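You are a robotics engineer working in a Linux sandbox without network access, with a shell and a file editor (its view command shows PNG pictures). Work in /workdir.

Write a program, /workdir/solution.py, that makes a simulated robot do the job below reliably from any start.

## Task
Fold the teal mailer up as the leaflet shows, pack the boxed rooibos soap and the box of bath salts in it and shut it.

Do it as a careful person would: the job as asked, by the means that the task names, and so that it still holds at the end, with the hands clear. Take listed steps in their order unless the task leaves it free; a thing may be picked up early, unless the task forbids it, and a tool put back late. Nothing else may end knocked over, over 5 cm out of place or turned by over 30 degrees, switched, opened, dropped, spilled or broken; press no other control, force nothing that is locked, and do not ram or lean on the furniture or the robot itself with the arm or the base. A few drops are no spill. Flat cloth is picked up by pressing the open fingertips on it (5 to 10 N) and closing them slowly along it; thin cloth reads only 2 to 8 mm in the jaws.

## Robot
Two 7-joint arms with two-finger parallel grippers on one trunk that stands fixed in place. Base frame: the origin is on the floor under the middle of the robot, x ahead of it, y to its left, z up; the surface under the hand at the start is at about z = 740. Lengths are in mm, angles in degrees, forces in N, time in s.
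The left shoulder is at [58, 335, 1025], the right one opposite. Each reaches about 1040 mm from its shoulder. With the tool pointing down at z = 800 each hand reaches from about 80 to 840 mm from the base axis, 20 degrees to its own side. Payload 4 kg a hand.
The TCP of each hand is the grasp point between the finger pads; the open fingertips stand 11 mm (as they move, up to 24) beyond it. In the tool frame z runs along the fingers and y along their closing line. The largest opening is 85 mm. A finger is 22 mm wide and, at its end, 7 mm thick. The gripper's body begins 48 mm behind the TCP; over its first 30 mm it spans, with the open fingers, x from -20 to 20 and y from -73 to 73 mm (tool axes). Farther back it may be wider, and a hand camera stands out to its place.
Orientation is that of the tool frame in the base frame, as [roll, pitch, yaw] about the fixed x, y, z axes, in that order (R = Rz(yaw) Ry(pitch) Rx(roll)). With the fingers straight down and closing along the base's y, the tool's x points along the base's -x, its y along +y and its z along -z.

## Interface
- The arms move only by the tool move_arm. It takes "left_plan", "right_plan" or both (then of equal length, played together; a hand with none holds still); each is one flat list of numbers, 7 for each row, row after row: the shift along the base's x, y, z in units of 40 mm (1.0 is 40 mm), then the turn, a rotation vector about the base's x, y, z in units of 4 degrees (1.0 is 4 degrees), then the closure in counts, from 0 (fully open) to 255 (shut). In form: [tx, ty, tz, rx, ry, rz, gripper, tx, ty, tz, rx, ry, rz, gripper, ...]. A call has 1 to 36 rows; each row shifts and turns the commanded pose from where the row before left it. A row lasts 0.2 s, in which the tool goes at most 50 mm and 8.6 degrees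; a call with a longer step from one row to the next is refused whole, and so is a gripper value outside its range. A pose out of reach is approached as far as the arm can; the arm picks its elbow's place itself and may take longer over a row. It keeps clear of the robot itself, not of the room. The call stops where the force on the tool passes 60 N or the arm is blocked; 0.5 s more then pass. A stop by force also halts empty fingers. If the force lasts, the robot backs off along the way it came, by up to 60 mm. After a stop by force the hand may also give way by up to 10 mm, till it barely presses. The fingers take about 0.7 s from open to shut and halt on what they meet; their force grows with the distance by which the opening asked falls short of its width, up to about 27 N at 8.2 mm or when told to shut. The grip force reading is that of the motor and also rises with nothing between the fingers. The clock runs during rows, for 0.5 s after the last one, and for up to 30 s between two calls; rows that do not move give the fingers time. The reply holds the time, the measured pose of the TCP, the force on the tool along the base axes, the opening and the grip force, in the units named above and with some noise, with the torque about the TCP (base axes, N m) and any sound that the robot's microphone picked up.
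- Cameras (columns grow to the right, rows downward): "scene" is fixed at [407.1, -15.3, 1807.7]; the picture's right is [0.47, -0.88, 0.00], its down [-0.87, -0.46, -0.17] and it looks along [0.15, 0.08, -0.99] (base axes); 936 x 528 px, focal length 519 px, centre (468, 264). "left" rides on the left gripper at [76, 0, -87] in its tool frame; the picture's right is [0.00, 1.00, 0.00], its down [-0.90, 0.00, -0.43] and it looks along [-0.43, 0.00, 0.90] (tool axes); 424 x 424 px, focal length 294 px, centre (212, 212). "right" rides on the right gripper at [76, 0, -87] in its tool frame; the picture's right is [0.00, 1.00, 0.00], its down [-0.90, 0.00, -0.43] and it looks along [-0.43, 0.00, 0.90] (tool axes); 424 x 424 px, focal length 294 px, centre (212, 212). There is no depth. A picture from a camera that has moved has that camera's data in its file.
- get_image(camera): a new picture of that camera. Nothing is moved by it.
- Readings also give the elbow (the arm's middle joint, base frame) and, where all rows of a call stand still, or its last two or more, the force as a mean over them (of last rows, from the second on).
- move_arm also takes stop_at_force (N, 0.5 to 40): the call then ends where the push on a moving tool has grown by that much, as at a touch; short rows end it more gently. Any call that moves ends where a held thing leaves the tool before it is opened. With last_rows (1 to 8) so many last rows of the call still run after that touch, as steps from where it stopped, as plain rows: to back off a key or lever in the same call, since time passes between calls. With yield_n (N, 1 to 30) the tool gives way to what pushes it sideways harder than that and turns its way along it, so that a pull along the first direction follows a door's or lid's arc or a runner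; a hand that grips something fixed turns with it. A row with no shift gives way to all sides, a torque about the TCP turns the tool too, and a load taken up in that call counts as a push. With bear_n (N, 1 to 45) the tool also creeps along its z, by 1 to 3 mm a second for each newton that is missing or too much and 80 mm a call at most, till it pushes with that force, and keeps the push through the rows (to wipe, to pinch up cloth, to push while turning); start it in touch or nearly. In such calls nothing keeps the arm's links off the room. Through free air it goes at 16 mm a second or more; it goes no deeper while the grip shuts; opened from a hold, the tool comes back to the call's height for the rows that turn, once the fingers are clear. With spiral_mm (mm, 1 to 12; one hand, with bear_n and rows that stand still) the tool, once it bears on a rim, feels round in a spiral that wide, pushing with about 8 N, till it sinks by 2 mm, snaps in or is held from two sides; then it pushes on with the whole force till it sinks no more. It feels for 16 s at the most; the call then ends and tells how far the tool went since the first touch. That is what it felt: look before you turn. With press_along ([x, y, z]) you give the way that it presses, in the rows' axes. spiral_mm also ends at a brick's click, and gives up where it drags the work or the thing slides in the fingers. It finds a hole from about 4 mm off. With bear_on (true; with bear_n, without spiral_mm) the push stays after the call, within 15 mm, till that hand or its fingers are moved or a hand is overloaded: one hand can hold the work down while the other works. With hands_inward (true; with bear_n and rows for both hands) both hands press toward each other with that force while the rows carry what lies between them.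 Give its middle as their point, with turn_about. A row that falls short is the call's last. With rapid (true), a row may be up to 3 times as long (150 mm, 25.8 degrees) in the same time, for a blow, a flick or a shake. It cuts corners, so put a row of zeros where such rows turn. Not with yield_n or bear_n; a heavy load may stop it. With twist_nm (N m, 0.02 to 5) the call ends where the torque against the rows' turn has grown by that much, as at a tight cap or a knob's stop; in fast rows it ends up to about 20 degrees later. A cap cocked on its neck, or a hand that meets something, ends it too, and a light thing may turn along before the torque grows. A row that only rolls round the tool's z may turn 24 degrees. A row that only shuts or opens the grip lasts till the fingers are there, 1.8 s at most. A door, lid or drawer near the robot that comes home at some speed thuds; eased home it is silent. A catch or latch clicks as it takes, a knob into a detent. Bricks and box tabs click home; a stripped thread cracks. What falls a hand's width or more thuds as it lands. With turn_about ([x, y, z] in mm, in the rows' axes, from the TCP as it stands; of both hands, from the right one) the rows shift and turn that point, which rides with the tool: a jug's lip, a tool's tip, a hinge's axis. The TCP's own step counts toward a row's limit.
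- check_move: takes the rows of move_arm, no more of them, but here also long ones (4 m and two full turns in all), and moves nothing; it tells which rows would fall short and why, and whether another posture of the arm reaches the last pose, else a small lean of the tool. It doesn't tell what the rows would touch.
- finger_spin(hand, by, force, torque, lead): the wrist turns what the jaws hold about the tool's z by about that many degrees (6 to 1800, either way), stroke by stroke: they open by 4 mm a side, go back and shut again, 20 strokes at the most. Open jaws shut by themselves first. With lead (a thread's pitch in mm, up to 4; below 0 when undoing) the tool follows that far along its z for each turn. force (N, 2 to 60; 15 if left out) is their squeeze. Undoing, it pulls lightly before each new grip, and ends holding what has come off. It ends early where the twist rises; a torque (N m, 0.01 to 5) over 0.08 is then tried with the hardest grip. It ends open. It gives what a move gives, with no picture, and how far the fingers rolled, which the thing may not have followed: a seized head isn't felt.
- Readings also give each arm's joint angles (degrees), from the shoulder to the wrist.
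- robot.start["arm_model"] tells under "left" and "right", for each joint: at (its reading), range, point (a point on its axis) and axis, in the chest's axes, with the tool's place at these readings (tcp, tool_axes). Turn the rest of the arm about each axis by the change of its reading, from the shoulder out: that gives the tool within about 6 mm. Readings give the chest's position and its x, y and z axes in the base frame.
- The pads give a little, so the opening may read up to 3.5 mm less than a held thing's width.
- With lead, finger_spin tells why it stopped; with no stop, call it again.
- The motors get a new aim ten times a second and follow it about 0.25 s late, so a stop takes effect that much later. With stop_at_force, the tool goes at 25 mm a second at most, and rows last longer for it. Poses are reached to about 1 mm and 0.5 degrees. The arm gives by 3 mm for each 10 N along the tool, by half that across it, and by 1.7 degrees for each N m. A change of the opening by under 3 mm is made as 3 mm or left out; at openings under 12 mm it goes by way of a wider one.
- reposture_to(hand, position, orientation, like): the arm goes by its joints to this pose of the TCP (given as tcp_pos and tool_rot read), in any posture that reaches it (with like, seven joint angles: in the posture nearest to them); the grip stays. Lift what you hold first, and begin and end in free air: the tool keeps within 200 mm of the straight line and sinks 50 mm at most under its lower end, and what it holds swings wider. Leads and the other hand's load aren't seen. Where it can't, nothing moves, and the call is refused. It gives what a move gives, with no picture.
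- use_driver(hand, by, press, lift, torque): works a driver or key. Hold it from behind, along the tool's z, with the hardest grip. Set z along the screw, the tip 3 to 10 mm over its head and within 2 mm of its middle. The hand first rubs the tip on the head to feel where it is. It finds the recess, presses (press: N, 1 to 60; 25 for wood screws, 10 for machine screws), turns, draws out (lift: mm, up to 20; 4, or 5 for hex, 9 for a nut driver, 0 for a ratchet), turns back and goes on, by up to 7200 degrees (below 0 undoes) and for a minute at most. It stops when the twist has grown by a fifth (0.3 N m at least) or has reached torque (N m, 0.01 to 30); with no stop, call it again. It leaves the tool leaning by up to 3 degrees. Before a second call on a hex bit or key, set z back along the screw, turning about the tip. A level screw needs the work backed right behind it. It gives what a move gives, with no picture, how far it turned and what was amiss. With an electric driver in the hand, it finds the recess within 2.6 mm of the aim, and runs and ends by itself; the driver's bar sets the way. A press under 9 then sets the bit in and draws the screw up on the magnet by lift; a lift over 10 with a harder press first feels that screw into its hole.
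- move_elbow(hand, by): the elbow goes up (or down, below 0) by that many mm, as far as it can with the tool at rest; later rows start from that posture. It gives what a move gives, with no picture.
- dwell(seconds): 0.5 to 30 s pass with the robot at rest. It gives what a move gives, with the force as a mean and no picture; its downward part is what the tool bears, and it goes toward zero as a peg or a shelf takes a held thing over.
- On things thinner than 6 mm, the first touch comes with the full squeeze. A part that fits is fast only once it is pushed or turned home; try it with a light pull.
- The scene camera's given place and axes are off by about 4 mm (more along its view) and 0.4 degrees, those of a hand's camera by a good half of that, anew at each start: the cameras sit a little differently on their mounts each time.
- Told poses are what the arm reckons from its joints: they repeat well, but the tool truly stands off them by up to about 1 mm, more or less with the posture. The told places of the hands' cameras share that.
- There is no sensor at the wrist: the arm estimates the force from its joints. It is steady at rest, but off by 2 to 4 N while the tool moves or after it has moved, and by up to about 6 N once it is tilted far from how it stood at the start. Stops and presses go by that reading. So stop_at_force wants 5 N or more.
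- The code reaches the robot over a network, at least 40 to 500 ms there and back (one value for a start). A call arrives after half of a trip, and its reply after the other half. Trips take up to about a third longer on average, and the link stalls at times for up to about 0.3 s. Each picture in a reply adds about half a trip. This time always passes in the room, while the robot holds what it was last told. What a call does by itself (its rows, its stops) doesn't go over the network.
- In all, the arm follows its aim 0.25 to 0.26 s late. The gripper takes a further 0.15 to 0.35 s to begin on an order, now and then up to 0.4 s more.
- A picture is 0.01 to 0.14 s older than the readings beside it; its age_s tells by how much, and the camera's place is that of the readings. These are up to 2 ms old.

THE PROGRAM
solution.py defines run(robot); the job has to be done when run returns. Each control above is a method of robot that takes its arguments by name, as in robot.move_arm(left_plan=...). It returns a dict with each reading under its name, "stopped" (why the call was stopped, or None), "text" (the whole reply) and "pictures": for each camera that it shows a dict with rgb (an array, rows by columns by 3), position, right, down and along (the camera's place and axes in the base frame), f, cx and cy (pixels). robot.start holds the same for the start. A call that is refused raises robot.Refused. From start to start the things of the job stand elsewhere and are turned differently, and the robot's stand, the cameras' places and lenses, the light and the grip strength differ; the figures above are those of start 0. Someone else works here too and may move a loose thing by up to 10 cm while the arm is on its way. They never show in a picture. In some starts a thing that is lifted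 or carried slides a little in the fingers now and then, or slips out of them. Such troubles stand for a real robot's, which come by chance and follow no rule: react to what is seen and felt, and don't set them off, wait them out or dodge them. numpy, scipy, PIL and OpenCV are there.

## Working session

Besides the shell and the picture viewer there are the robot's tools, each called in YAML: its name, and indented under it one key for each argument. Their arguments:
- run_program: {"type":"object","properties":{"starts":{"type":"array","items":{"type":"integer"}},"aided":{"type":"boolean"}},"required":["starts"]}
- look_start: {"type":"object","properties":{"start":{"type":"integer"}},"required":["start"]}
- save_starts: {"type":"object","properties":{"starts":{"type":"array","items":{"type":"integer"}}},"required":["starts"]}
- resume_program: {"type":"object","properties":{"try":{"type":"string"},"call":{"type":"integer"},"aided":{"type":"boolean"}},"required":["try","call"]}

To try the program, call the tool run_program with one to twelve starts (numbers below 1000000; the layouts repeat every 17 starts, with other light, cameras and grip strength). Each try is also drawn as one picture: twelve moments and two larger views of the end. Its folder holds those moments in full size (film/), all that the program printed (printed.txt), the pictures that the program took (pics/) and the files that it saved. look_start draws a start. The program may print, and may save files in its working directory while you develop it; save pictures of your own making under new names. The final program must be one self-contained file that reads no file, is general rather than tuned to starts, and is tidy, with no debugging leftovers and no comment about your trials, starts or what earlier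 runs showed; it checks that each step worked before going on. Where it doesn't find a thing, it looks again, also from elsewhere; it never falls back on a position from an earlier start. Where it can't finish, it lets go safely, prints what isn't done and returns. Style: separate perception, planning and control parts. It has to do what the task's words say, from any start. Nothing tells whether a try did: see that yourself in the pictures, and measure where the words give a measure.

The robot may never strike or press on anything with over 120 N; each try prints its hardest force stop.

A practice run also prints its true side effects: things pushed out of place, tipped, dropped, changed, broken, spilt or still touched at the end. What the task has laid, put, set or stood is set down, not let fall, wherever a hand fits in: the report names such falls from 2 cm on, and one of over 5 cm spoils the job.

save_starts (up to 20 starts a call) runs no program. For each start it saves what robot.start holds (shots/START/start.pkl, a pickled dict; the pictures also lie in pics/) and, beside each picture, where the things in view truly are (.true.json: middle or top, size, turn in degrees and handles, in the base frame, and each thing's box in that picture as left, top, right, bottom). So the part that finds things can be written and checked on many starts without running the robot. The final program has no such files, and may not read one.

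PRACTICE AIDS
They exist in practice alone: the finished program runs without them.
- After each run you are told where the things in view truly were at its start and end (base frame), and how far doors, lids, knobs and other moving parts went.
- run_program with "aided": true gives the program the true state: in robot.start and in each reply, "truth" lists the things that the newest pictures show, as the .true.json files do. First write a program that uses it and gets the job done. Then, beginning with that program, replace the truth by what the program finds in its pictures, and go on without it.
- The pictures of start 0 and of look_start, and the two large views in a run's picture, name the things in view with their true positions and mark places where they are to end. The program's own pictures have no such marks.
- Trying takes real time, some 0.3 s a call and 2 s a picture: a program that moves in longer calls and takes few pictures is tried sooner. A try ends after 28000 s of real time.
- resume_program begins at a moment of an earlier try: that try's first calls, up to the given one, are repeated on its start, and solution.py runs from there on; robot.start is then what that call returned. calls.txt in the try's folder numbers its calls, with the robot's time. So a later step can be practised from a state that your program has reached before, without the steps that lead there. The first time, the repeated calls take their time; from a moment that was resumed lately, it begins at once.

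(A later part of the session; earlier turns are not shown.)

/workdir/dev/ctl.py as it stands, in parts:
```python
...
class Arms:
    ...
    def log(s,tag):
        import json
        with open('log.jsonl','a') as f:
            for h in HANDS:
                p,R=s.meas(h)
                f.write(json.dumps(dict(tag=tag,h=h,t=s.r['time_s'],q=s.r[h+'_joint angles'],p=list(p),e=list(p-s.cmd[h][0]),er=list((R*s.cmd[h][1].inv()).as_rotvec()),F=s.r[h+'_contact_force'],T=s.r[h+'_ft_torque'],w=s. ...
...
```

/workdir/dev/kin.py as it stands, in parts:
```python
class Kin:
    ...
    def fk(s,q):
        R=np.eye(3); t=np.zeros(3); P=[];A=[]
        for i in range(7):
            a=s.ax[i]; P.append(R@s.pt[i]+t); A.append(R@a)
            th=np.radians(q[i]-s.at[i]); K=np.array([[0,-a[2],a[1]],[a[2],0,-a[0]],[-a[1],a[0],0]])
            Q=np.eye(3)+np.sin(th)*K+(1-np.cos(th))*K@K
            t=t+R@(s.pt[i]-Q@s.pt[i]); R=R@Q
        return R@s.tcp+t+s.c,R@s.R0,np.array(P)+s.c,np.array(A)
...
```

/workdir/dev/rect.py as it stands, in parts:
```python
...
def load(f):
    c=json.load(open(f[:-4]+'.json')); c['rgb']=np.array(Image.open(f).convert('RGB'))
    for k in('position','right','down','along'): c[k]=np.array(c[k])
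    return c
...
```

```bash
cd /workdir; ls; ls dev runs; cat dev/ctl.py; cat dev/steps.py; cat mk.sh
```

```text
dev
mk.sh
pics
runs
shots
solution.py
start0
tmp
dev:
ctl.py
e1.py
e2.py
e3.py
e4.py
e5.py
e6.py
kin.py
lib.py
mont.py
rect.py
steps.py

runs:
002_start0
003_start0
004_start0
005_start0
006_start0
007_start0
008_start0
009_start0
010_start0
011_start0
012_start0
013_start0
import numpy as np
from scipy.spatial.transform import Rotation as Rot
np.set_printoptions(precision=1,suppress=True,linewidth=200)
HANDS=('left','right'); SIDE={'left':-1,'right':1}; OTHER={'left':'right','right':'left'}
TABLE=740.
def RX(a): return Rot.from_euler('x',a,degrees=True)
def RY(a): return Rot.from_euler('y',a,degrees=True)
def RZ(a): return Rot.from_euler('z',a,degrees=True)
def sin(a): return np.sin(np.radians(a))
def cos(a): return np.cos(np.radians(a))
def tool(side=0.,fore=0.,yaw=0.):
    """mailer frame: camera to the front; yaw about z, then body leans `side` toward +x, then `fore` toward -y"""
    return RX(fore)*RY(side)*RZ(yaw+90)*Rot.from_euler('xyz',[180,0,180],degrees=True)
def tip_reach(w): return np.sqrt(57.5**2-(w/2-5.7)**2)-33.
def counts(w): return int(round(np.clip((85-w)/85*255,0,255)))
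class Frame:
    def __init__(s,x,y,yaw): s.o=np.array([x,y,TABLE]); s.yaw=yaw; s.R=RZ(yaw)
    def W(s,p): return s.o+s.R.apply(np.array(p,float))
    def L(s,p): return s.R.inv().apply(np.array(p,float)-s.o)
    def at(s,p,R,w=0.,off=(0,0,0)):
        Rw=s.R*R
        return (s.W(p)-Rw.apply(np.array([0,0,tip_reach(w)])+off),Rw,w)
BASE=Frame(0,0,-90)
class Arms:
    def __init__(s,robot):
        s.robot=robot; s.r=robot.start; s.cmd={}; s.F=BASE; s.truth={}; s.note(s.r)
        if 'left_tcp_pos' not in s.r: s.r=robot.dwell(seconds=0.5)
        for h in HANDS:
            w=s.r[h+'_opening']; s.cmd[h]=(*s.meas(h),0. if w<1 else min(w,85.))
    def meas(s,h): return np.array(s.r[h+'_tcp_pos']),Rot.from_euler('xyz',s.r[h+'_tool_rot'],degrees=True)
    def sync(s,h): s.cmd[h]=(*s.meas(h),s.cmd[h][2])
    def force(s,h): return s.F.R.inv().apply(s.r[h+'_contact_force'])
    def shift(s,h,d,w=None): p,R,w0=s.cmd[h]; return (p+s.F.R.apply(np.array(d,float)),R,w0 if w is None else w)
    def rows(s,h,path):
        """path: waypoints, a number sets the speed (mm/s) from there on, ('wait',t) pauses"""
        p0,R0,w0=s.cmd[h]; v=200.; out=[]
        for x in path:
            if np.isscalar(x): v=x; continue
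            if isinstance(x[0],str): out+=[(p0,R0,w0)]*int(round(x[1]/.2)); continue
            p,R,w=x; rv=(R*R0.inv()).as_rotvec()
            k=max(1,int(np.ceil(max(np.linalg.norm(p-p0)/(v*.2),np.degrees(np.linalg.norm(rv))/8.)-1e-3)))
            out+=[(p0+(p-p0)*j/k,Rot.from_rotvec(rv*j/k)*R0,w) for j in range(1,k+1)]
            p0,R0,w0=x
        return out
    def move(s,say=None,opt={},**paths):
        rows={h:s.rows(h,x) for h,x in paths.items()}; n=max(map(len,rows.values()))
        for h in rows: rows[h]+=[rows[h][-1]]*(n-len(rows[h]))
        for a in range(0,n,36):
            plans={}
            for h in rows:
                flat=[]
                for p,R,w in rows[h][a:a+36]:
                    p0,R0,_=s.cmd[h]; flat+=[*((p-p0)/40),*(np.degrees((R*R0.inv()).as_rotvec())/4),counts(w)]; s.cmd[h]=(p,R,w)
                plans[h+'_plan']=[float(x) for x in flat]
            s.r=s.robot.move_arm(**plans,**opt)
            extra=[l[:230] for l in s.r['text'].split('\n') if not l.startswith(('left_','right_','chest','time_s','left joints','right joints'))]
            if extra: print('  TXT',extra)
            for h in rows:
                if s.r['stopped'] or any(l.startswith(h+' hand') for l in extra): s.sync(h)
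            if s.r['stopped']: break
        s.log(say)
        if say: s.say(say,rows)
        return s.r
    def log(s,tag):
        import json
        with open('log.jsonl','a') as f:
            for h in HANDS:
                p,R=s.meas(h)
                f.write(json.dumps(dict(tag=tag,h=h,t=s.r['time_s'],q=s.r[h+'_joint angles'],p=list(p),e=list(p-s.cmd[h][0]),er=list((R*s.cmd[h][1].inv()).as_rotvec()),F=s.r[h+'_contact_force'],T=s.r[h+'_ft_torque'],w=s.r[h+'_opening']))+'\n')
    def say(s,tag,hands=HANDS,q=False):
        for h in hands:
            p,R=s.meas(h); w=s.r[h+'_opening']
            print(f"{tag} t={s.r['time_s']} {h[0]} tip",s.F.L(p+R.apply([0,0,tip_reach(w)])),'err',s.F.R.inv().apply(p-s.cmd[h][0]),'%.1f'%np.degrees((R*s.cmd[h][1].inv()).magnitude()),'F',s.force(h),'op',w,np.round(s.r[h+'_joint angles']).astype(int) if q else '')
    def note(s,r):
        if r.get('truth'): s.fresh={x['name']:x for x in r['truth']}; s.truth.update(s.fresh)
    def ang(s,n): return s.truth['teal mailer '+n]['now']
    def look(s,cam='scene',upd=True):
        r=s.robot.get_image(camera=cam); s.note(r); old=s.F
        F=s.fit()
        if upd and F: s.F=F
        sh=lambda n:''.join(w[0] for w in n.split()[2:]) if n.split()[2]!='lid' else 'lid'
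        print('  see',cam,f"{old.L(F.o)[:2]} {F.yaw-old.yaw:.1f}" if F else None,' '.join(f"{sh(n)}={t['now']:.0f}" for n,t in sorted(s.fresh.items()) if 'now' in t and abs(t['now'])>1.5))
        return r['pictures'][cam]
    def fit(s):
        M={'front wall':(0,-59),'back wall':(0,59),'left outer wall':(-98.2,0),'right outer wall':(98.2,0)}
        a=[];b=[];T=s.fresh
        for n,p in M.items():
            if 'teal mailer '+n in T: a.append(p); b.append(T['teal mailer '+n]['pivot'][:2])
        if 'teal mailer' in T: a.append((0,0)); b.append(T['teal mailer']['centre'][:2])
        for n,t in T.items():
            if 'now' in t and t['centre'][2]<742.5:
                k=n[12:]; sg=-1 if 'left' in k else 1; k=k.replace('left ','').replace('right ','')
                c={'front ear':(121.2,-89.2),'back ear':(121.2,89.2),'outer wall':(130,0),'wall top':(164.8,0),'inner wall':(199.1,0),'lid wing':(110.3,180.1),'lid':(0,179.5),'tuck flap':(0,264.9),'front wall':(0,-90.4),'back wall':(0,90.6)}[k]
                a.append((sg*c[0],c[1])); b.append(t['centre'][:2])
        if len(a)<3: return None
        a=np.array(a)@[1,1j]; b=np.array(b)@[1,1j]; r=np.sum((b-b.mean())*np.conj(a-a.mean())); r/=abs(r); o=b.mean()-r*a.mean()
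        return Frame(o.real,o.imag,np.degrees(np.angle(r)))
def WAIT(t): return ('wait',t)
def lowest(R):
    """tool-frame offset of the shut fingertip's lowest corner"""
    d=R.inv().apply([0,0,-1]); return np.array([11*np.sign(round(d[0],3)),7*np.sign(round(d[1],3)),0])
def support(R,n):
    d=R.inv().apply(n); return 11*abs(d[0])+7*abs(d[1])
def touching(F,p,R,n,floor=None):
    """pose in which the shut fingertip's corner that leads along n lies in the plane through p"""
    n=np.array(n,float); c=np.array(p,float)-n*support(R,n)
    if floor is not None: c[2]=floor+support(R,[0,0,-1])
    return F.at(c,R)
def hold(A,h,f=25):
    A.move(**{h:[WAIT(1.0)]},opt=dict(bear_n=f,bear_on=True,press_along=[0,0,-1]),say='hold')
def release(A,h,up=45):
    A.move(**{h:[A.shift(h,(0,0,up))]}); A.sync(h)
def square(A,G):
    F=A.F
    def pose(F,h,gap,z):
        s=SIDE[h]; R=tool(s*0,10,max(0,-100-F.yaw))
        return touching(F,(s*(149.5+gap),-85,0),R,(-s,0,0),z)
    A.move(**{h:[pose(F,h,12,150),pose(F,h,12,15),40,pose(F,h,12,-1)] for h in HANDS},say='down')
    n=6; mid=[Frame(*(F.o+(G.o-F.o)*k/n)[:2],F.yaw+(G.yaw-F.yaw)*k/n) for k in range(n+1)]
    A.move(**{h:[25,pose(F,h,-3.5,-1),WAIT(.2)] for h in HANDS},say='sq')
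    A.move(**{h:[80]+[pose(m,h,-3.5,-1) for m in mid[1:]]+[WAIT(.2),pose(G,h,10,0),200,pose(G,h,10,90)] for h in HANDS},say='drag')
    A.F=G
def fold_front(A):
    F=A.F; X=-35; RW=tool(); RH=tool(35,0)
    A.move(right=[F.at((60,0,100),RH),F.at((-5,18,40),RH),60,F.at((-5,18,12),RH)],left=[F.at((X-40,-145,60),RW),F.at((X,-140,15),RW),40,F.at((X,-140,-2),RW)],say='pre')
    hold(A,'right')
    def pt(a,b):
        R=tool(-15*np.clip((a-45)/45,0,1))
        if a<=90: y,z=-59-62.5*cos(a)-1.5*sin(a)+b,min(50,62.5*sin(a)-2-max(0,a-45)*.25)
        else: y,z=-59-50*cos(a)-1.5*sin(a),1.5+50*sin(a)-1.5*cos(a)
        return touching(F,(X,y,0),R,(0,1,0),z)
    A.move(left=[30,pt(0,8)],say='push')
    A.move(left=[35]+[pt(a,8) for a in range(6,43,6)]+[70]+[pt(a,8*max(0,(80-a)/40)) for a in range(50,141,10)]+[30,pt(155,0)],say='over')
    A.look()
    A.move(left=[WAIT(3.6),100,pt(130,0),F.at((X,-70,75),tool(-15))],say='off')
    A.look()
def raise_back(A):
    F=A.F; R=tool(0,0,180)
    def pt(a,b,r=196): return touching(F,(-82.5+b,59+r*cos(a),0),R,(1,0,0),-1.5+r*sin(a))
    A.move(left=[F.at((-130,-40,130),tool(0,0,60)),F.at((-130,100,130),tool(0,0,120)),F.at((-110,250,40),R),pt(3,-10),30,pt(0,-10)],say='pre'); A.say('q',q=True)
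    A.move(left=[25,pt(0,5)],say='push'); A.look()
    A.move(left=[40,pt(3,5),pt(6,5),80]+[pt(a,5) for a in range(12,31,6)],say='30'); A.look()
    A.move(left=[100]+[pt(a,5) for a in range(36,61,6)],say='60'); A.look()
    A.move(left=[100]+[pt(a,5) for a in range(66,85,6)],say='85'); A.look()
    A.move(left=[WAIT(1),pt(84,-20)],say='off'); A.look()
#!/bin/bash
cat dev/ctl.py "$@" > solution.py; date
```

View /workdir/start0/pics/000_scene.png

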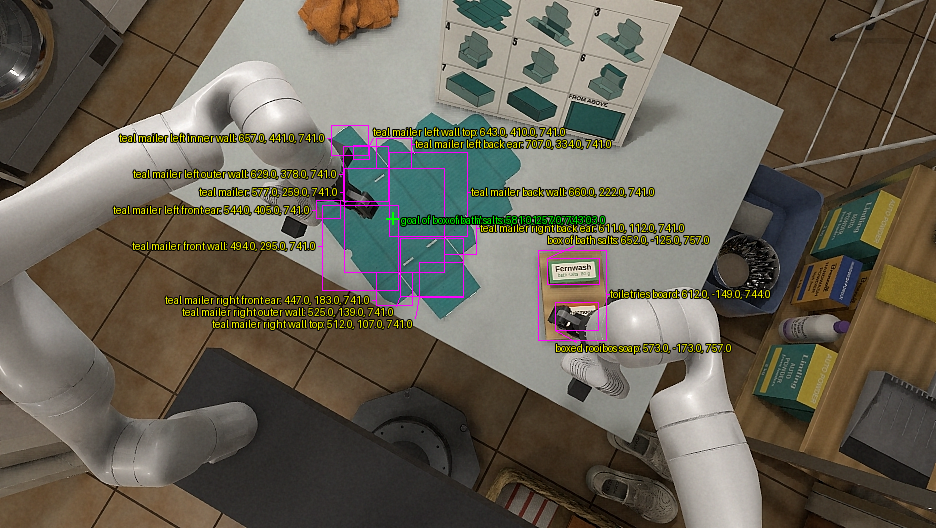

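```bash
cd /workdir; cat dev/e5.py; echo ------; cat dev/e6.py; echo -----; cat runs/012_start0/printed.txt | cut -c1-220; ls tmp pics shots/0 shots/0/pics; cat dev/kin.py
```

```text
def run(robot):
    A=Arms(robot); A.F=F=A.fit()
    A.move(left=[A.shift('left',(0,0,0),0)],right=[A.shift('right',(0,0,0),0)])
    square(A,Frame(505,230,-90)); A.look(); A.say('q',q=True)
    fold_front(A)
    raise_back(A)
------
def run(robot):
    A=Arms(robot); B=BASE
    A.move(left=[A.shift('left',(0,0,0),0)],right=[A.shift('right',(0,0,0),0)])
    for pl,Rl,pr,Rr in (((-520,470),tool(0,0),(20,450),tool(30,0)),((-520,660),tool(-30,0),(0,720),tool(0,10))):
        P={'left':(pl,Rl),'right':(pr,Rr)}
        def go(d,tag,v=60): A.move(**{h:[v,touching(B,(P[h][0][0]+d[0],P[h][0][1]+d[1],0),P[h][1],(0,0,0),d[2]),WAIT(.2)] for h in HANDS},say=None); A.log(tag)
        go((0,0,120),'free',200); go((0,0,3),'zero',120)
        for d in ((0,0,-6),(0,0,-14),(5,0,-14),(-5,0,-14),(0,5,-14),(0,-5,-14)): go(d,'load')
        A.say('end',q=True)
        go((0,0,3),'zero'); go((0,0,120),'free',200)
-----
down t=5.3 l tip [-170.6  -84.9    1.7] err [0.2 0.1 0.5] 0.2 F [ 0.2 -1.3  2.1] op 0.0 
down t=5.3 r tip [170.6 -84.4   1.5] err [-0.2  0.5  0.3] 0.1 F [2.5 0.2 4.2] op 0.0 
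sq t=6.9 l tip [-157.5  -84.9    1.6] err [-2.   0.1  0.4] 0.2 F [-3.6 -1.5  3.6] op 0.0 
sq t=6.9 r tip [155.7 -84.6   1.7] err [0.3 0.3 0.5] 0.2 F [ 4.7 -0.1  4.9] op 0.0 
drag t=11.1 l tip [ -63.9 -199.    91.4] err [-0.1  0.2 -0.5] 0.1 F [-0.6 -1.4 -1.3] op 0.0 
drag t=11.1 r tip [241.1 -66.2  91.2] err [-0.4  0.  -0.8] 0.3 F [-0.2 -0.1  0.7] op 0.0 
  see scene [-9.7 61. ] -17.0 
q t=11.1 l tip [-107.3 -185.3   91.4] err [-0.1  0.2 -0.5] 0.1 F [-0.8 -1.3 -1.3] op 0.0 [-58  34 -63 126  54  38 138]
q t=11.1 r tip [210.7 -87.9  91.2] err [-0.4  0.1 -0.8] 0.3 F [-0.2 -0.1  0.7] op 0.0 [ 32  42 -35  92  41  53  97]
pre t=14.2 r tip [-5.8 18.  11. ] err [-0.7 -0.  -1. ] 0.1 F [-1.2 -2.2 -0.9] op 0.0 
pre t=14.2 l tip [ -34.9 -139.    -0.5] err [0.1 0.9 1.5] 0.3 F [-1.8 -2.6  4.7] op 0.0 
hold t=15.8 r tip [-8.5 20.   4.1] err [-3.1  1.9 -8.1] 1.2 F [ 5.6 -6.9 20.7] op 0.0 
push t=17.1 l tip [ -35.1 -129.1   -0.5] err [-0.1 -4.5  1.5] 0.5 F [ -0.9 -11.7   7.2] op 0.0 
over t=21.9 l tip [-35.  -25.2  25.8] err [0.  0.1 0. ] 0.2 F [ 2.1 -3.   0.9] op 0.0 
  see scene [-4.6  4.2] -0.4 
off t=28.2 l tip [-29.9 -74.2  75.1] err [0.2 0.1 0.1] 0.2 F [ 0.2 -1.3 -0.2] op 0.0 
  see scene [-0.1 -0. ] 0.0 
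  TXT ['left hand out of reach, approached as far as the arm can: row 21 (row 21: joint 4 at its end (1 is at the shoulder); short by 9.0 mm and 3.0 degrees)']
pre t=33.5 l tip [-118.2  187.    77.9] err [0. 0. 0.] 0.0 F [ 0.2 -1.4  0.2] op 0.0 
q t=33.5 l tip [-118.2  187.    77.9] err [0. 0. 0.] 0.0 F [ 0.2 -1.4  0.2] op 0.0 [  2  80 -23   1  23  98  40]
q t=33.5 r tip [-6.  18.6  4.3] err [-5.   4.5 -8.1] 1.7 F [ 4.5 -3.5 24.4] op 0.0 [ 21  70 -40  68  37  21 103]
  TXT ['left hand out of reach, approached as far as the arm can: row 3 (row 3: joint 4 at its end (1 is at the shoulder); short by 6.0 mm and 1.0 degrees)']
push t=34.8 l tip [-114.5  191.1   70.6] err [0. 0. 0.] 0.0 F [ 0.4 -1.7  1.3] op 0.0 
  see scene [-0.1 -0. ] 0.0 
  TXT ['left hand out of reach, approached as far as the arm can: row 2 (row 2: joint 4 at its end (1 is at the shoulder); short by 9.0 mm and 2.0 degrees)']
30 t=36.0 l tip [-110.8  194.5   65.4] err [0. 0. 0.] 0.0 F [ 0.1 -1.   0.1] op 0.0 
  see scene [0. 0.] 0.0 
  TXT ['left hand out of reach, approached as far as the arm can: row 1 (row 1: joint 4 at its end (1 is at the shoulder); short by 11.0 mm and 4.0 degrees)']
60 t=37.3 l tip [-106.4  196.6   73. ] err [0. 0. 0.] 0.0 F [-0.5 -2.  -0.2] op 0.0 
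  see scene [0. 0.] 0.0 
85 t=40.9 l tip [-84.4  79.6 193.5] err [-0.1  0.1  0.1] 0.3 F [0.7 0.5 0.2] op 0.0 
  see scene [-0.1  0.1] -0.0 
off t=42.9 l tip [-108.8   79.6  193.7] err [0.5 0.2 0.3] 0.3 F [ 0.8 -0.1  0.7] op 0.0 
  see scene [0. 0.] 0.0 
pics:

shots/0:
pics
start.pkl

shots/0/pics:
000_left.json
000_left.png
000_left.true.json
000_right.json
000_right.png
000_right.true.json
000_scene.json
000_scene.png
000_scene.true.json

tmp:
a.png
geo.py
l.py
m0.png
m12.png
m6.png
class Kin:
    def __init__(s,start,hand):
        m=start['arm_model'][hand]
        s.at=np.array(m['at']); s.lim=np.array(m['range']); s.pt=np.array(m['point']); s.ax=np.array(m['axis']); s.ax/=np.linalg.norm(s.ax,axis=1)[:,None]
        s.tcp=np.array(m['tcp']); s.R0=Rot.from_matrix(np.array(m['tool_axes']).T).as_matrix(); s.c=np.array(start['chest position'])
    def fk(s,q):
        R=np.eye(3); t=np.zeros(3); P=[];A=[]
        for i in range(7):
            a=s.ax[i]; P.append(R@s.pt[i]+t); A.append(R@a)
            th=np.radians(q[i]-s.at[i]); K=np.array([[0,-a[2],a[1]],[a[2],0,-a[0]],[-a[1],a[0],0]])
            Q=np.eye(3)+np.sin(th)*K+(1-np.cos(th))*K@K
            t=t+R@(s.pt[i]-Q@s.pt[i]); R=R@Q
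        return R@s.tcp+t+s.c,R@s.R0,np.array(P)+s.c,np.array(A)
    def ik(s,p,R,q0,it=60,null=0.0):
        q=np.array(q0,float); R=R.as_matrix(); mid=s.lim.mean(1); half=(s.lim[:,1]-s.lim[:,0])/2
        for k in range(it):
            x,Q,P,A=s.fk(q); e=np.r_[(p-x)/300,Rot.from_matrix(R@Q.T).as_rotvec()]
            J=np.vstack([np.cross(A,x-P).T/300,A.T])
            Ji=J.T@np.linalg.inv(J@J.T+1e-4*np.eye(6)); dq=Ji@e
            if null and k<it-8:
                u=(q-mid)/half; dq+=(np.eye(7)-Ji@J)@(-null*np.sign(u)*np.abs(u)**7)
            m=np.abs(dq).max()
            if m>0.3: dq*=0.3/m
            q=np.clip(q+np.degrees(dq),s.lim[:,0],s.lim[:,1])
            if m<1e-4: break
        x,Q,P,A=s.fk(q)
        return q,np.linalg.norm(p-x)+300*Rot.from_matrix(R@Q.T).magnitude(),P[3]
```

```bash
cd /workdir; cat runs/013_start0/printed.txt | cut -c1-200; cat dev/rect.py; cat dev/mont.py; python3 -c "
import json
for k in range(17):
    t=json.load(open(f'shots/{k}/pics/000_scene.true.json'))
    t=t if isinstance(t,list) else t.get('things',t)
    if k==0: print([ (x['name'],list(x.keys())) for x in t][:3])
"
```

```text
end t=12.2 l tip [-520.2  469.9   -0.5] err [ 0.   4.7 13.5] 0.6 F [ 0.1 -0.5 25.9] op 0.0 [-54  53 -47 104  53  47 159]
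end t=12.2 r tip [ 20.2 450.5   1.9] err [ 0.4  5.3 12.2] 0.9 F [ 2.1 -0.8 22.2] op 0.0 [ -8  55 -43 112  24  12 141]
  TXT ['left hand out of reach, approached as far as the arm can: row 5 (row 5: joint 6, 7 at its end (1 is at the shoulder); short by 20.0 mm and 3.0 degrees)']
  TXT ['left hand out of reach, approached as far as the arm can: row 1 (row 1: joint 6, 7 at its end (1 is at the shoulder); short by 14.0 mm and 1.0 degrees)']
  TXT ['left hand out of reach, approached as far as the arm can: row 2 (row 2: joint 6, 7 at its end (1 is at the shoulder); short by 4.0 mm and 0.0 degrees)']
  TXT ['left hand out of reach, approached as far as the arm can: row 1 (row 1: joint 6, 7 at its end (1 is at the shoulder); short by 4.0 mm and 0.0 degrees)']
  TXT ['left hand out of reach, approached as far as the arm can: row 1 (row 1: joint 7 at its end (1 is at the shoulder); short by 4.0 mm and 0.0 degrees)']
  TXT ['left hand out of reach, approached as far as the arm can: row 1 (row 1: joint 7 at its end (1 is at the shoulder); short by 7.0 mm and 0.0 degrees)']
  TXT ['left hand out of reach, approached as far as the arm can: row 1 (row 1: joint 7 at its end (1 is at the shoulder); short by 7.0 mm and 0.0 degrees)']
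  TXT ['left hand out of reach, approached as far as the arm can: row 1 (row 1: joint 7 at its end (1 is at the shoulder); short by 7.0 mm and 1.0 degrees)']
end t=24.6 l tip [-520.8  642.6   66. ] err [0. 0. 0.] 0.0 F [-1.7 -2.4  0.9] op 0.0 [ -43   97 -132   44   96  113  175]
end t=24.6 r tip [  5.8 638.8  81.3] err [  9.4 -75.1  93.2] 9.1 F [-0.6  0.7 -0.7] op 0.0 [ 12  55 -34  66  29  56 135]
  TXT ['left hand out of reach, approached as far as the arm can: row 1 (row 1: joint 7 at its end (1 is at the shoulder); short by 8.0 mm and 0.0 degrees)']
  TXT ['left hand out of reach, approached as far as the arm can: row 1 (row 1: joint 7 at its end (1 is at the shoulder); short by 27.0 mm and 1.0 degrees)']
import sys,json,numpy as np,cv2
from PIL import Image,ImageDraw
def load(f):
    c=json.load(open(f[:-4]+'.json')); c['rgb']=np.array(Image.open(f).convert('RGB'))
    for k in('position','right','down','along'): c[k]=np.array(c[k])
    return c
def proj(c,P):
    d=P-c['position']; z=d@c['along']
    return np.stack([c['cx']+c['f']*(d@c['right'])/z,c['cy']+c['f']*(d@c['down'])/z],-1)
def rect(c,O,yaw,x0,x1,y0,y1,s,z=743):
    X,Y=np.meshgrid(np.arange(x0,x1,1/s),np.arange(y1,y0,-1/s)); a=np.radians(yaw)
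    P=np.stack([O[0]+X*np.cos(a)-Y*np.sin(a),O[1]+X*np.sin(a)+Y*np.cos(a),X*0+z],-1)
    uv=proj(c,P).astype(np.float32)-0.5
    return cv2.remap(c['rgb'],uv[...,0],uv[...,1],cv2.INTER_CUBIC)
def grid(im,x0,x1,y0,y1,s,step=20):
    I=Image.fromarray(im);D=ImageDraw.Draw(I,'RGBA')
    for x in range(x0,x1,step):
        D.line([((x-x0)*s,0),((x-x0)*s,I.height)],fill=(255,0,0,70)); D.text(((x-x0)*s+2,2),str(x),fill=(255,255,0))
    for y in range(y1,y0,-step):
        D.line([(0,(y1-y)*s),(I.width,(y1-y)*s)],fill=(255,0,0,70)); D.text((2,(y1-y)*s+2),str(y),fill=(255,255,0))
    return I
import sys,glob
from PIL import Image,ImageDraw
# usage: mont.py out cols scale files...
out,cols,sc=sys.argv[1],int(sys.argv[2]),float(sys.argv[3]); fs=sys.argv[4:]
ims=[Image.open(f).convert('RGB') for f in fs]
ims=[i.resize((int(i.width*sc),int(i.height*sc)),Image.LANCZOS) for i in ims]
w=max(i.width for i in ims);h=max(i.height for i in ims)
W=Image.new('RGB',(w*cols,h*((len(ims)+cols-1)//cols)))
for k,i in enumerate(ims):
    ImageDraw.Draw(i).text((3,3),fs[k].split('/')[-1],fill=(255,255,0)); W.paste(i,((k%cols)*w,(k//cols)*h))
W.save(out)
[('teal mailer', ['name', 'centre', 'size', 'yaw', 'tilt', 'foot_top_z', 'box']), ('boxed rooibos soap', ['name', 'centre', 'size', 'yaw', 'tilt', 'foot_top_z', 'box']), ('teal mailer inside', ['name', 'top', 'size', 'yaw'])]
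```

```bash
cd /workdir; ls runs/013_start0 runs/012_start0 runs/007_start0 runs/007_start0/pics | head -80; python3 - <<'E'
import json,numpy as np
np.set_printoptions(precision=1,suppress=True,linewidth=200)
for r in ('013',):
  for l in open(f'runs/{r}_start0/log.jsonl'):
    d=json.loads(l)
    if d['tag']: print(d['tag'],d['h'],np.array(d['p']),np.array(d['e']),np.degrees(d['er']),np.array(d['F']),np.round(d['T'],2))
E
```

```text
runs/007_start0:
calls.txt
film
film.png
pics
printed.txt
solution.py

runs/007_start0/pics:
026_right.json
026_right.png
028_right.json
028_right.png
030_right.json
030_right.png
032_right.json
032_right.png
035_right.json
035_right.png
040_right.json
040_right.png
042_right.json
042_right.png
045_right.json
045_right.png
047_right.json
047_right.png
049_right.json
049_right.png
052_right.json
052_right.png
054_right.json
054_right.png

runs/012_start0:
calls.txt
film
film.png
pics
printed.txt
solution.py

runs/013_start0:
calls.txt
film
film.png
log.jsonl
pics
printed.txt
solution.py
free left [469.6 520.3 884.4] [-0.4  0.3  0.2] [ 0.  -0.1  0.1] [-0.9 -0.4 -0.6] [ 0.2 -0.1 -0.1]
free right [450.1 -32.1 885.2] [0.1 0.  0.7] [-0. -0. -0.] [-1.3  1.4  0.1] [-0.   0.  -0.1]
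zero left [469.7 519.6 766.9] [-0.3 -0.4 -0.3] [ 0.  -0.1  0.1] [-0.8  0.4  1.8] [-0.1 -0.1  0.1]
zero right [450.4 -32.3 767.6] [ 0.4 -0.2  0.1] [-0. -0. -0.] [-1.6  2.6  0.1] [-0.2 -0.1  0. ]
load left [469.8 520.1 763.7] [-0.2  0.1  5.5] [ 0.1 -0.1  0. ] [-4.5  0.2 13. ] [-0.2 -0.2 -0. ]
load right [450.4 -32.4 762.9] [ 0.4 -0.3  4.4] [0.1 0.  0.1] [-3.7  0.7  9.3] [-0.2 -0.   0.1]
load left [469.8 520.  763.7] [-0.2 -0.  13.5] [ 0.3 -0.1  0. ] [-7.7 -0.9 28.6] [-0.2 -0.1  0. ]
load right [450.4 -32.5 762.7] [ 0.4 -0.4 12.2] [ 0.4 -0.2  0.1] [-6.9 -2.2 25. ] [-0.1  0.   0. ]
load left [469.8 519.8 763.7] [-0.2  4.8 13.5] [ 0.7 -0.1  0.1] [-7.8  5.3 28.5] [-0.2 -0.  -0.1]
load right [450.4 -32.7 762.6] [ 0.4  4.4 12.1] [ 0.9 -0.3  0.1] [-6.   4.6 23.6] [ 0.1  0.1 -0. ]
load left [469.8 520.2 763.7] [-0.2 -4.8 13.5] [-0.2  0.  -0.2] [-9.5 -7.7 29.2] [-0.4 -0.1  0.1]
load right [450.4 -32.3 762.7] [ 0.4 -5.2 12.2] [-0.1 -0.1  0.1] [ -7.6 -10.9  28.6] [-0.4  0.1  0.1]
load left [470.  520.1 763.7] [-5.   0.1 13.5] [ 0.2  0.2 -0. ] [-17.4  -2.2  31.2] [-0.4 -0.1  0. ]
load right [450.6 -32.4 762.7] [-4.4 -0.3 12.2] [0.4 0.1 0.3] [-12.1  -3.3  27.2] [-0.1  0.   0. ]
load left [469.7 520.  763.7] [ 4.7 -0.  13.5] [ 0.4 -0.4 -0.1] [-0.5 -0.1 25.9] [-0.4  0.   0.1]
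load right [450.3 -32.5 762.7] [ 5.3 -0.4 12.2] [ 0.6 -0.6  0.1] [-0.8 -2.1 22.2] [0.1 0.  0.1]
zero left [469.9 519.4 766.9] [-0.1 -0.6 -0.3] [ 0.  -0.1  0.1] [-2.8  0.6 -0.1] [-0.1 -0.5  0. ]
zero right [450.5 -32.1 767.5] [0.5 0.  0. ] [-0. -0.  0.] [-1.2  1.9  0. ] [-0.2 -0.  -0.2]
free left [470.5 520.1 884.4] [0.5 0.1 0.2] [ 0.  -0.1  0.1] [-1.2 -0.1 -0.6] [ 0.1 -0.2  0.1]
free right [450.3 -31.9 884.6] [0.3 0.2 0.1] [-0. -0.  0.] [-1.5  1.8 -0.4] [-0.1 -0.1 -0.1]
free left [640.  530.3 885. ] [0. 0. 0.] [0. 0. 0.] [-2.2  2.   1.9] [-0.1 -0.3  0.1]
free right [639.7  -8.7 885.1] [-76.1  -8.7  -0.7] [8.6 2.8 0.9] [ 0.1 -0.3  0.5] [0.2 0.1 0. ]
zero left [641.5 530.5 875.4] [0. 0. 0.] [0. 0. 0.] [-1.6  0.   1.1] [ 0.1 -0.2  0. ]
zero right [640.6  -8.7 862.2] [-75.2  -8.7  93.4] [8.6 2.7 0.8] [-1.2 -0.1  1.7] [ 0.1 -0.   0.2]
load left [641.8 530.9 857.4] [0. 0. 0.] [0. 0. 0.] [-1.5 -0.3  0.3] [ 0.  -0.2  0.1]
load right [640.4  -8.7 853.4] [-75.4  -8.7  93.6] [8.6 2.7 0.8] [ 0.3 -0.1  0.4] [0.1 0.1 0.2]
load left [641.4 531.9 850. ] [0. 0. 0.] [0. 0. 0.] [-2.6 -0.1  1.8] [ 0.1 -0.4  0.2]
load right [640.1  -9.4 844.4] [-75.7  -9.4  92.6] [8.6 2.8 0.9] [-0.8  1.1  0.2] [-0.1 -0.2  0.1]
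load left [641.6 531.9 841.9] [0. 0. 0.] [0. 0. 0.] [-2.5  1.   0.9] [-0.  -0.3  0.1]
load right [640.3 -13.8 844.9] [-75.5  -8.8  93.1] [8.7 2.7 0.8] [-1.4 -0.1 -0.4] [ 0.1 -0.2  0. ]
load left [642.  532.2 837.5] [0. 0. 0.] [0. 0. 0.] [-2.3  1.5  1. ] [-0.1 -0.4  0.1]
load right [640.5  -3.9 845.3] [-75.3  -8.9  93.5] [8.6 2.7 0.8] [-0.2 -0.2 -0.6] [ 0.2 -0.2 -0. ]
load left [642.5 532.3 832.8] [0. 0. 0.] [0. 0. 0.] [-1.9  2.1  1. ] [-0.1 -0.2  0.1]
load right [645.   -9.2 845.2] [-75.8  -9.2  93.4] [8.7 2.8 0.8] [-0.6 -0.2  0.5] [ 0.1  0.  -0. ]
load left [642.4 532.4 827.2] [0. 0. 0.] [0. 0. 0.] [-2.4  1.7  0.9] [-0.2 -0.3  0.1]
load right [635.7  -9.4 845. ] [-75.1  -9.4  93.2] [8.6 2.7 0.8] [ 0.7  0.6 -0.7] [0.1 0.2 0. ]
zero left [642.3 532.6 825.3] [0. 0. 0.] [0. 0. 0.] [-1.9  1.1  1.6] [ 0.  -0.3  0.2]
zero right [638.1  -9.3 854.2] [-77.7  -9.3  85.4] [8.7 2.7 0.8] [-1.9  0.7 -1.5] [ 0.  -0.3 -0.1]
free left [643.4 532.4 829.2] [0. 0. 0.] [0. 0. 0.] [-1.9  1.5  1.6] [-0.1 -0.2  0.2]
free right [638.3  -9.5 893.2] [-77.5  -9.5   7.4] [8.7 2.7 0.8] [-1.5  0.6  0.9] [-0.  -0.2 -0. ]
```

```bash
cd /workdir; cat > tmp/fitc.py <<'E'
import json,pickle,numpy as np
from scipy.spatial.transform import Rotation as Rot
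from scipy.optimize import nnls
np.set_printoptions(precision=2,suppress=True,linewidth=200)
exec(open('dev/kin.py').read())
st=pickle.load(open('shots/0/start.pkl','rb'))
K={h:Kin(st,h) for h in('left','right')}
print(K['left'].lim, K['right'].lim)
D=[json.loads(l) for l in open('runs/013_start0/log.jsonl')]
D=[d for d in D if d['tag']=='load'][:12]
D.append(dict(h='right',q=[21,70,-40,68,37,21,103],e=[4.5,5,22],F=[-3.5,-4.5,24.4],er=None))
A=[];b=[]
for d in D:
    k=K[d['h']]; x,Q,P,ax=k.fk(d['q']); z=Q[:,2]; tip=x+24*z; F=np.array(d['F'])
    Jt=np.cross(ax,tip-P).T/1000; Jc=np.cross(ax,x-P).T/1000
    cols=[Jc[:,i]*(Jt[:,i]@F) for i in range(7)]+[z*(z@F),F-z*(z@F)]
    A.append(np.array(cols).T); b.append(d['e'])
A=np.vstack(A); b=np.hstack(b)
for name,M in dict(all=np.eye(9),grp=np.array([[1,1,0,0,0,0,0,0,0],[0,0,1,1,0,0,0,0,0],[0,0,0,0,1,1,1,0,0],[0]*7+[1,0],[0]*8+[1]]).T).items():
    c,r=nnls(A@M,b); print(name,c,r/np.sqrt(len(b))); print((A@M@c-b).reshape(-1,3).T)
E
python3 tmp/fitc.py
```

```text
[[-175.  175.]
 [-126.  126.]
 [-175.  175.]
 [   2.  145.]
 [-175.  175.]
 [-117.  117.]
 [-175.  175.]] [[-175.  175.]
 [-126.  126.]
 [-175.  175.]
 [   2.  145.]
 [-175.  175.]
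 [-117.  117.]
 [-175.  175.]]
all [0.59 0.94 1.18 1.04 5.19 3.11 0.   0.33 0.  ] 0.7768777453306244
[[-0.45 -1.31  0.3  -0.75  0.08 -0.11 -0.72 -0.92 -0.93  0.58 -0.3  -1.7  -0.47]
 [ 0.6   1.27  0.58  0.97  0.09 -0.36  0.65  1.44 -0.18  0.3   0.91  1.04 -1.78]
 [ 0.68 -0.23  0.49 -0.67  0.65 -0.65  0.14  0.42 -0.05 -0.63  0.42 -0.92  0.67]]
grp [0.85 1.21 3.07 0.35 0.  ] 0.8202355617545117
[[-0.48 -1.53  0.33 -1.06 -0.17 -0.49 -0.43 -1.1  -1.08 -0.06 -0.13 -1.58 -0.31]
 [ 0.75  1.37  0.87  1.    0.08 -0.02  1.37  1.07  0.6   0.36  0.84  0.96 -2.  ]
 [ 0.68 -0.23  0.51 -0.64  0.64 -0.62  0.17  0.44 -0.1  -0.64  0.49 -0.86  0.25]]
```

```bash
cd /workdir; python3 dev/mont.py tmp/a.png 4 0.9 runs/007_start0/pics/0{28,32,35,42,45,47,52,54}_right.png
```

```text
(no output)
```

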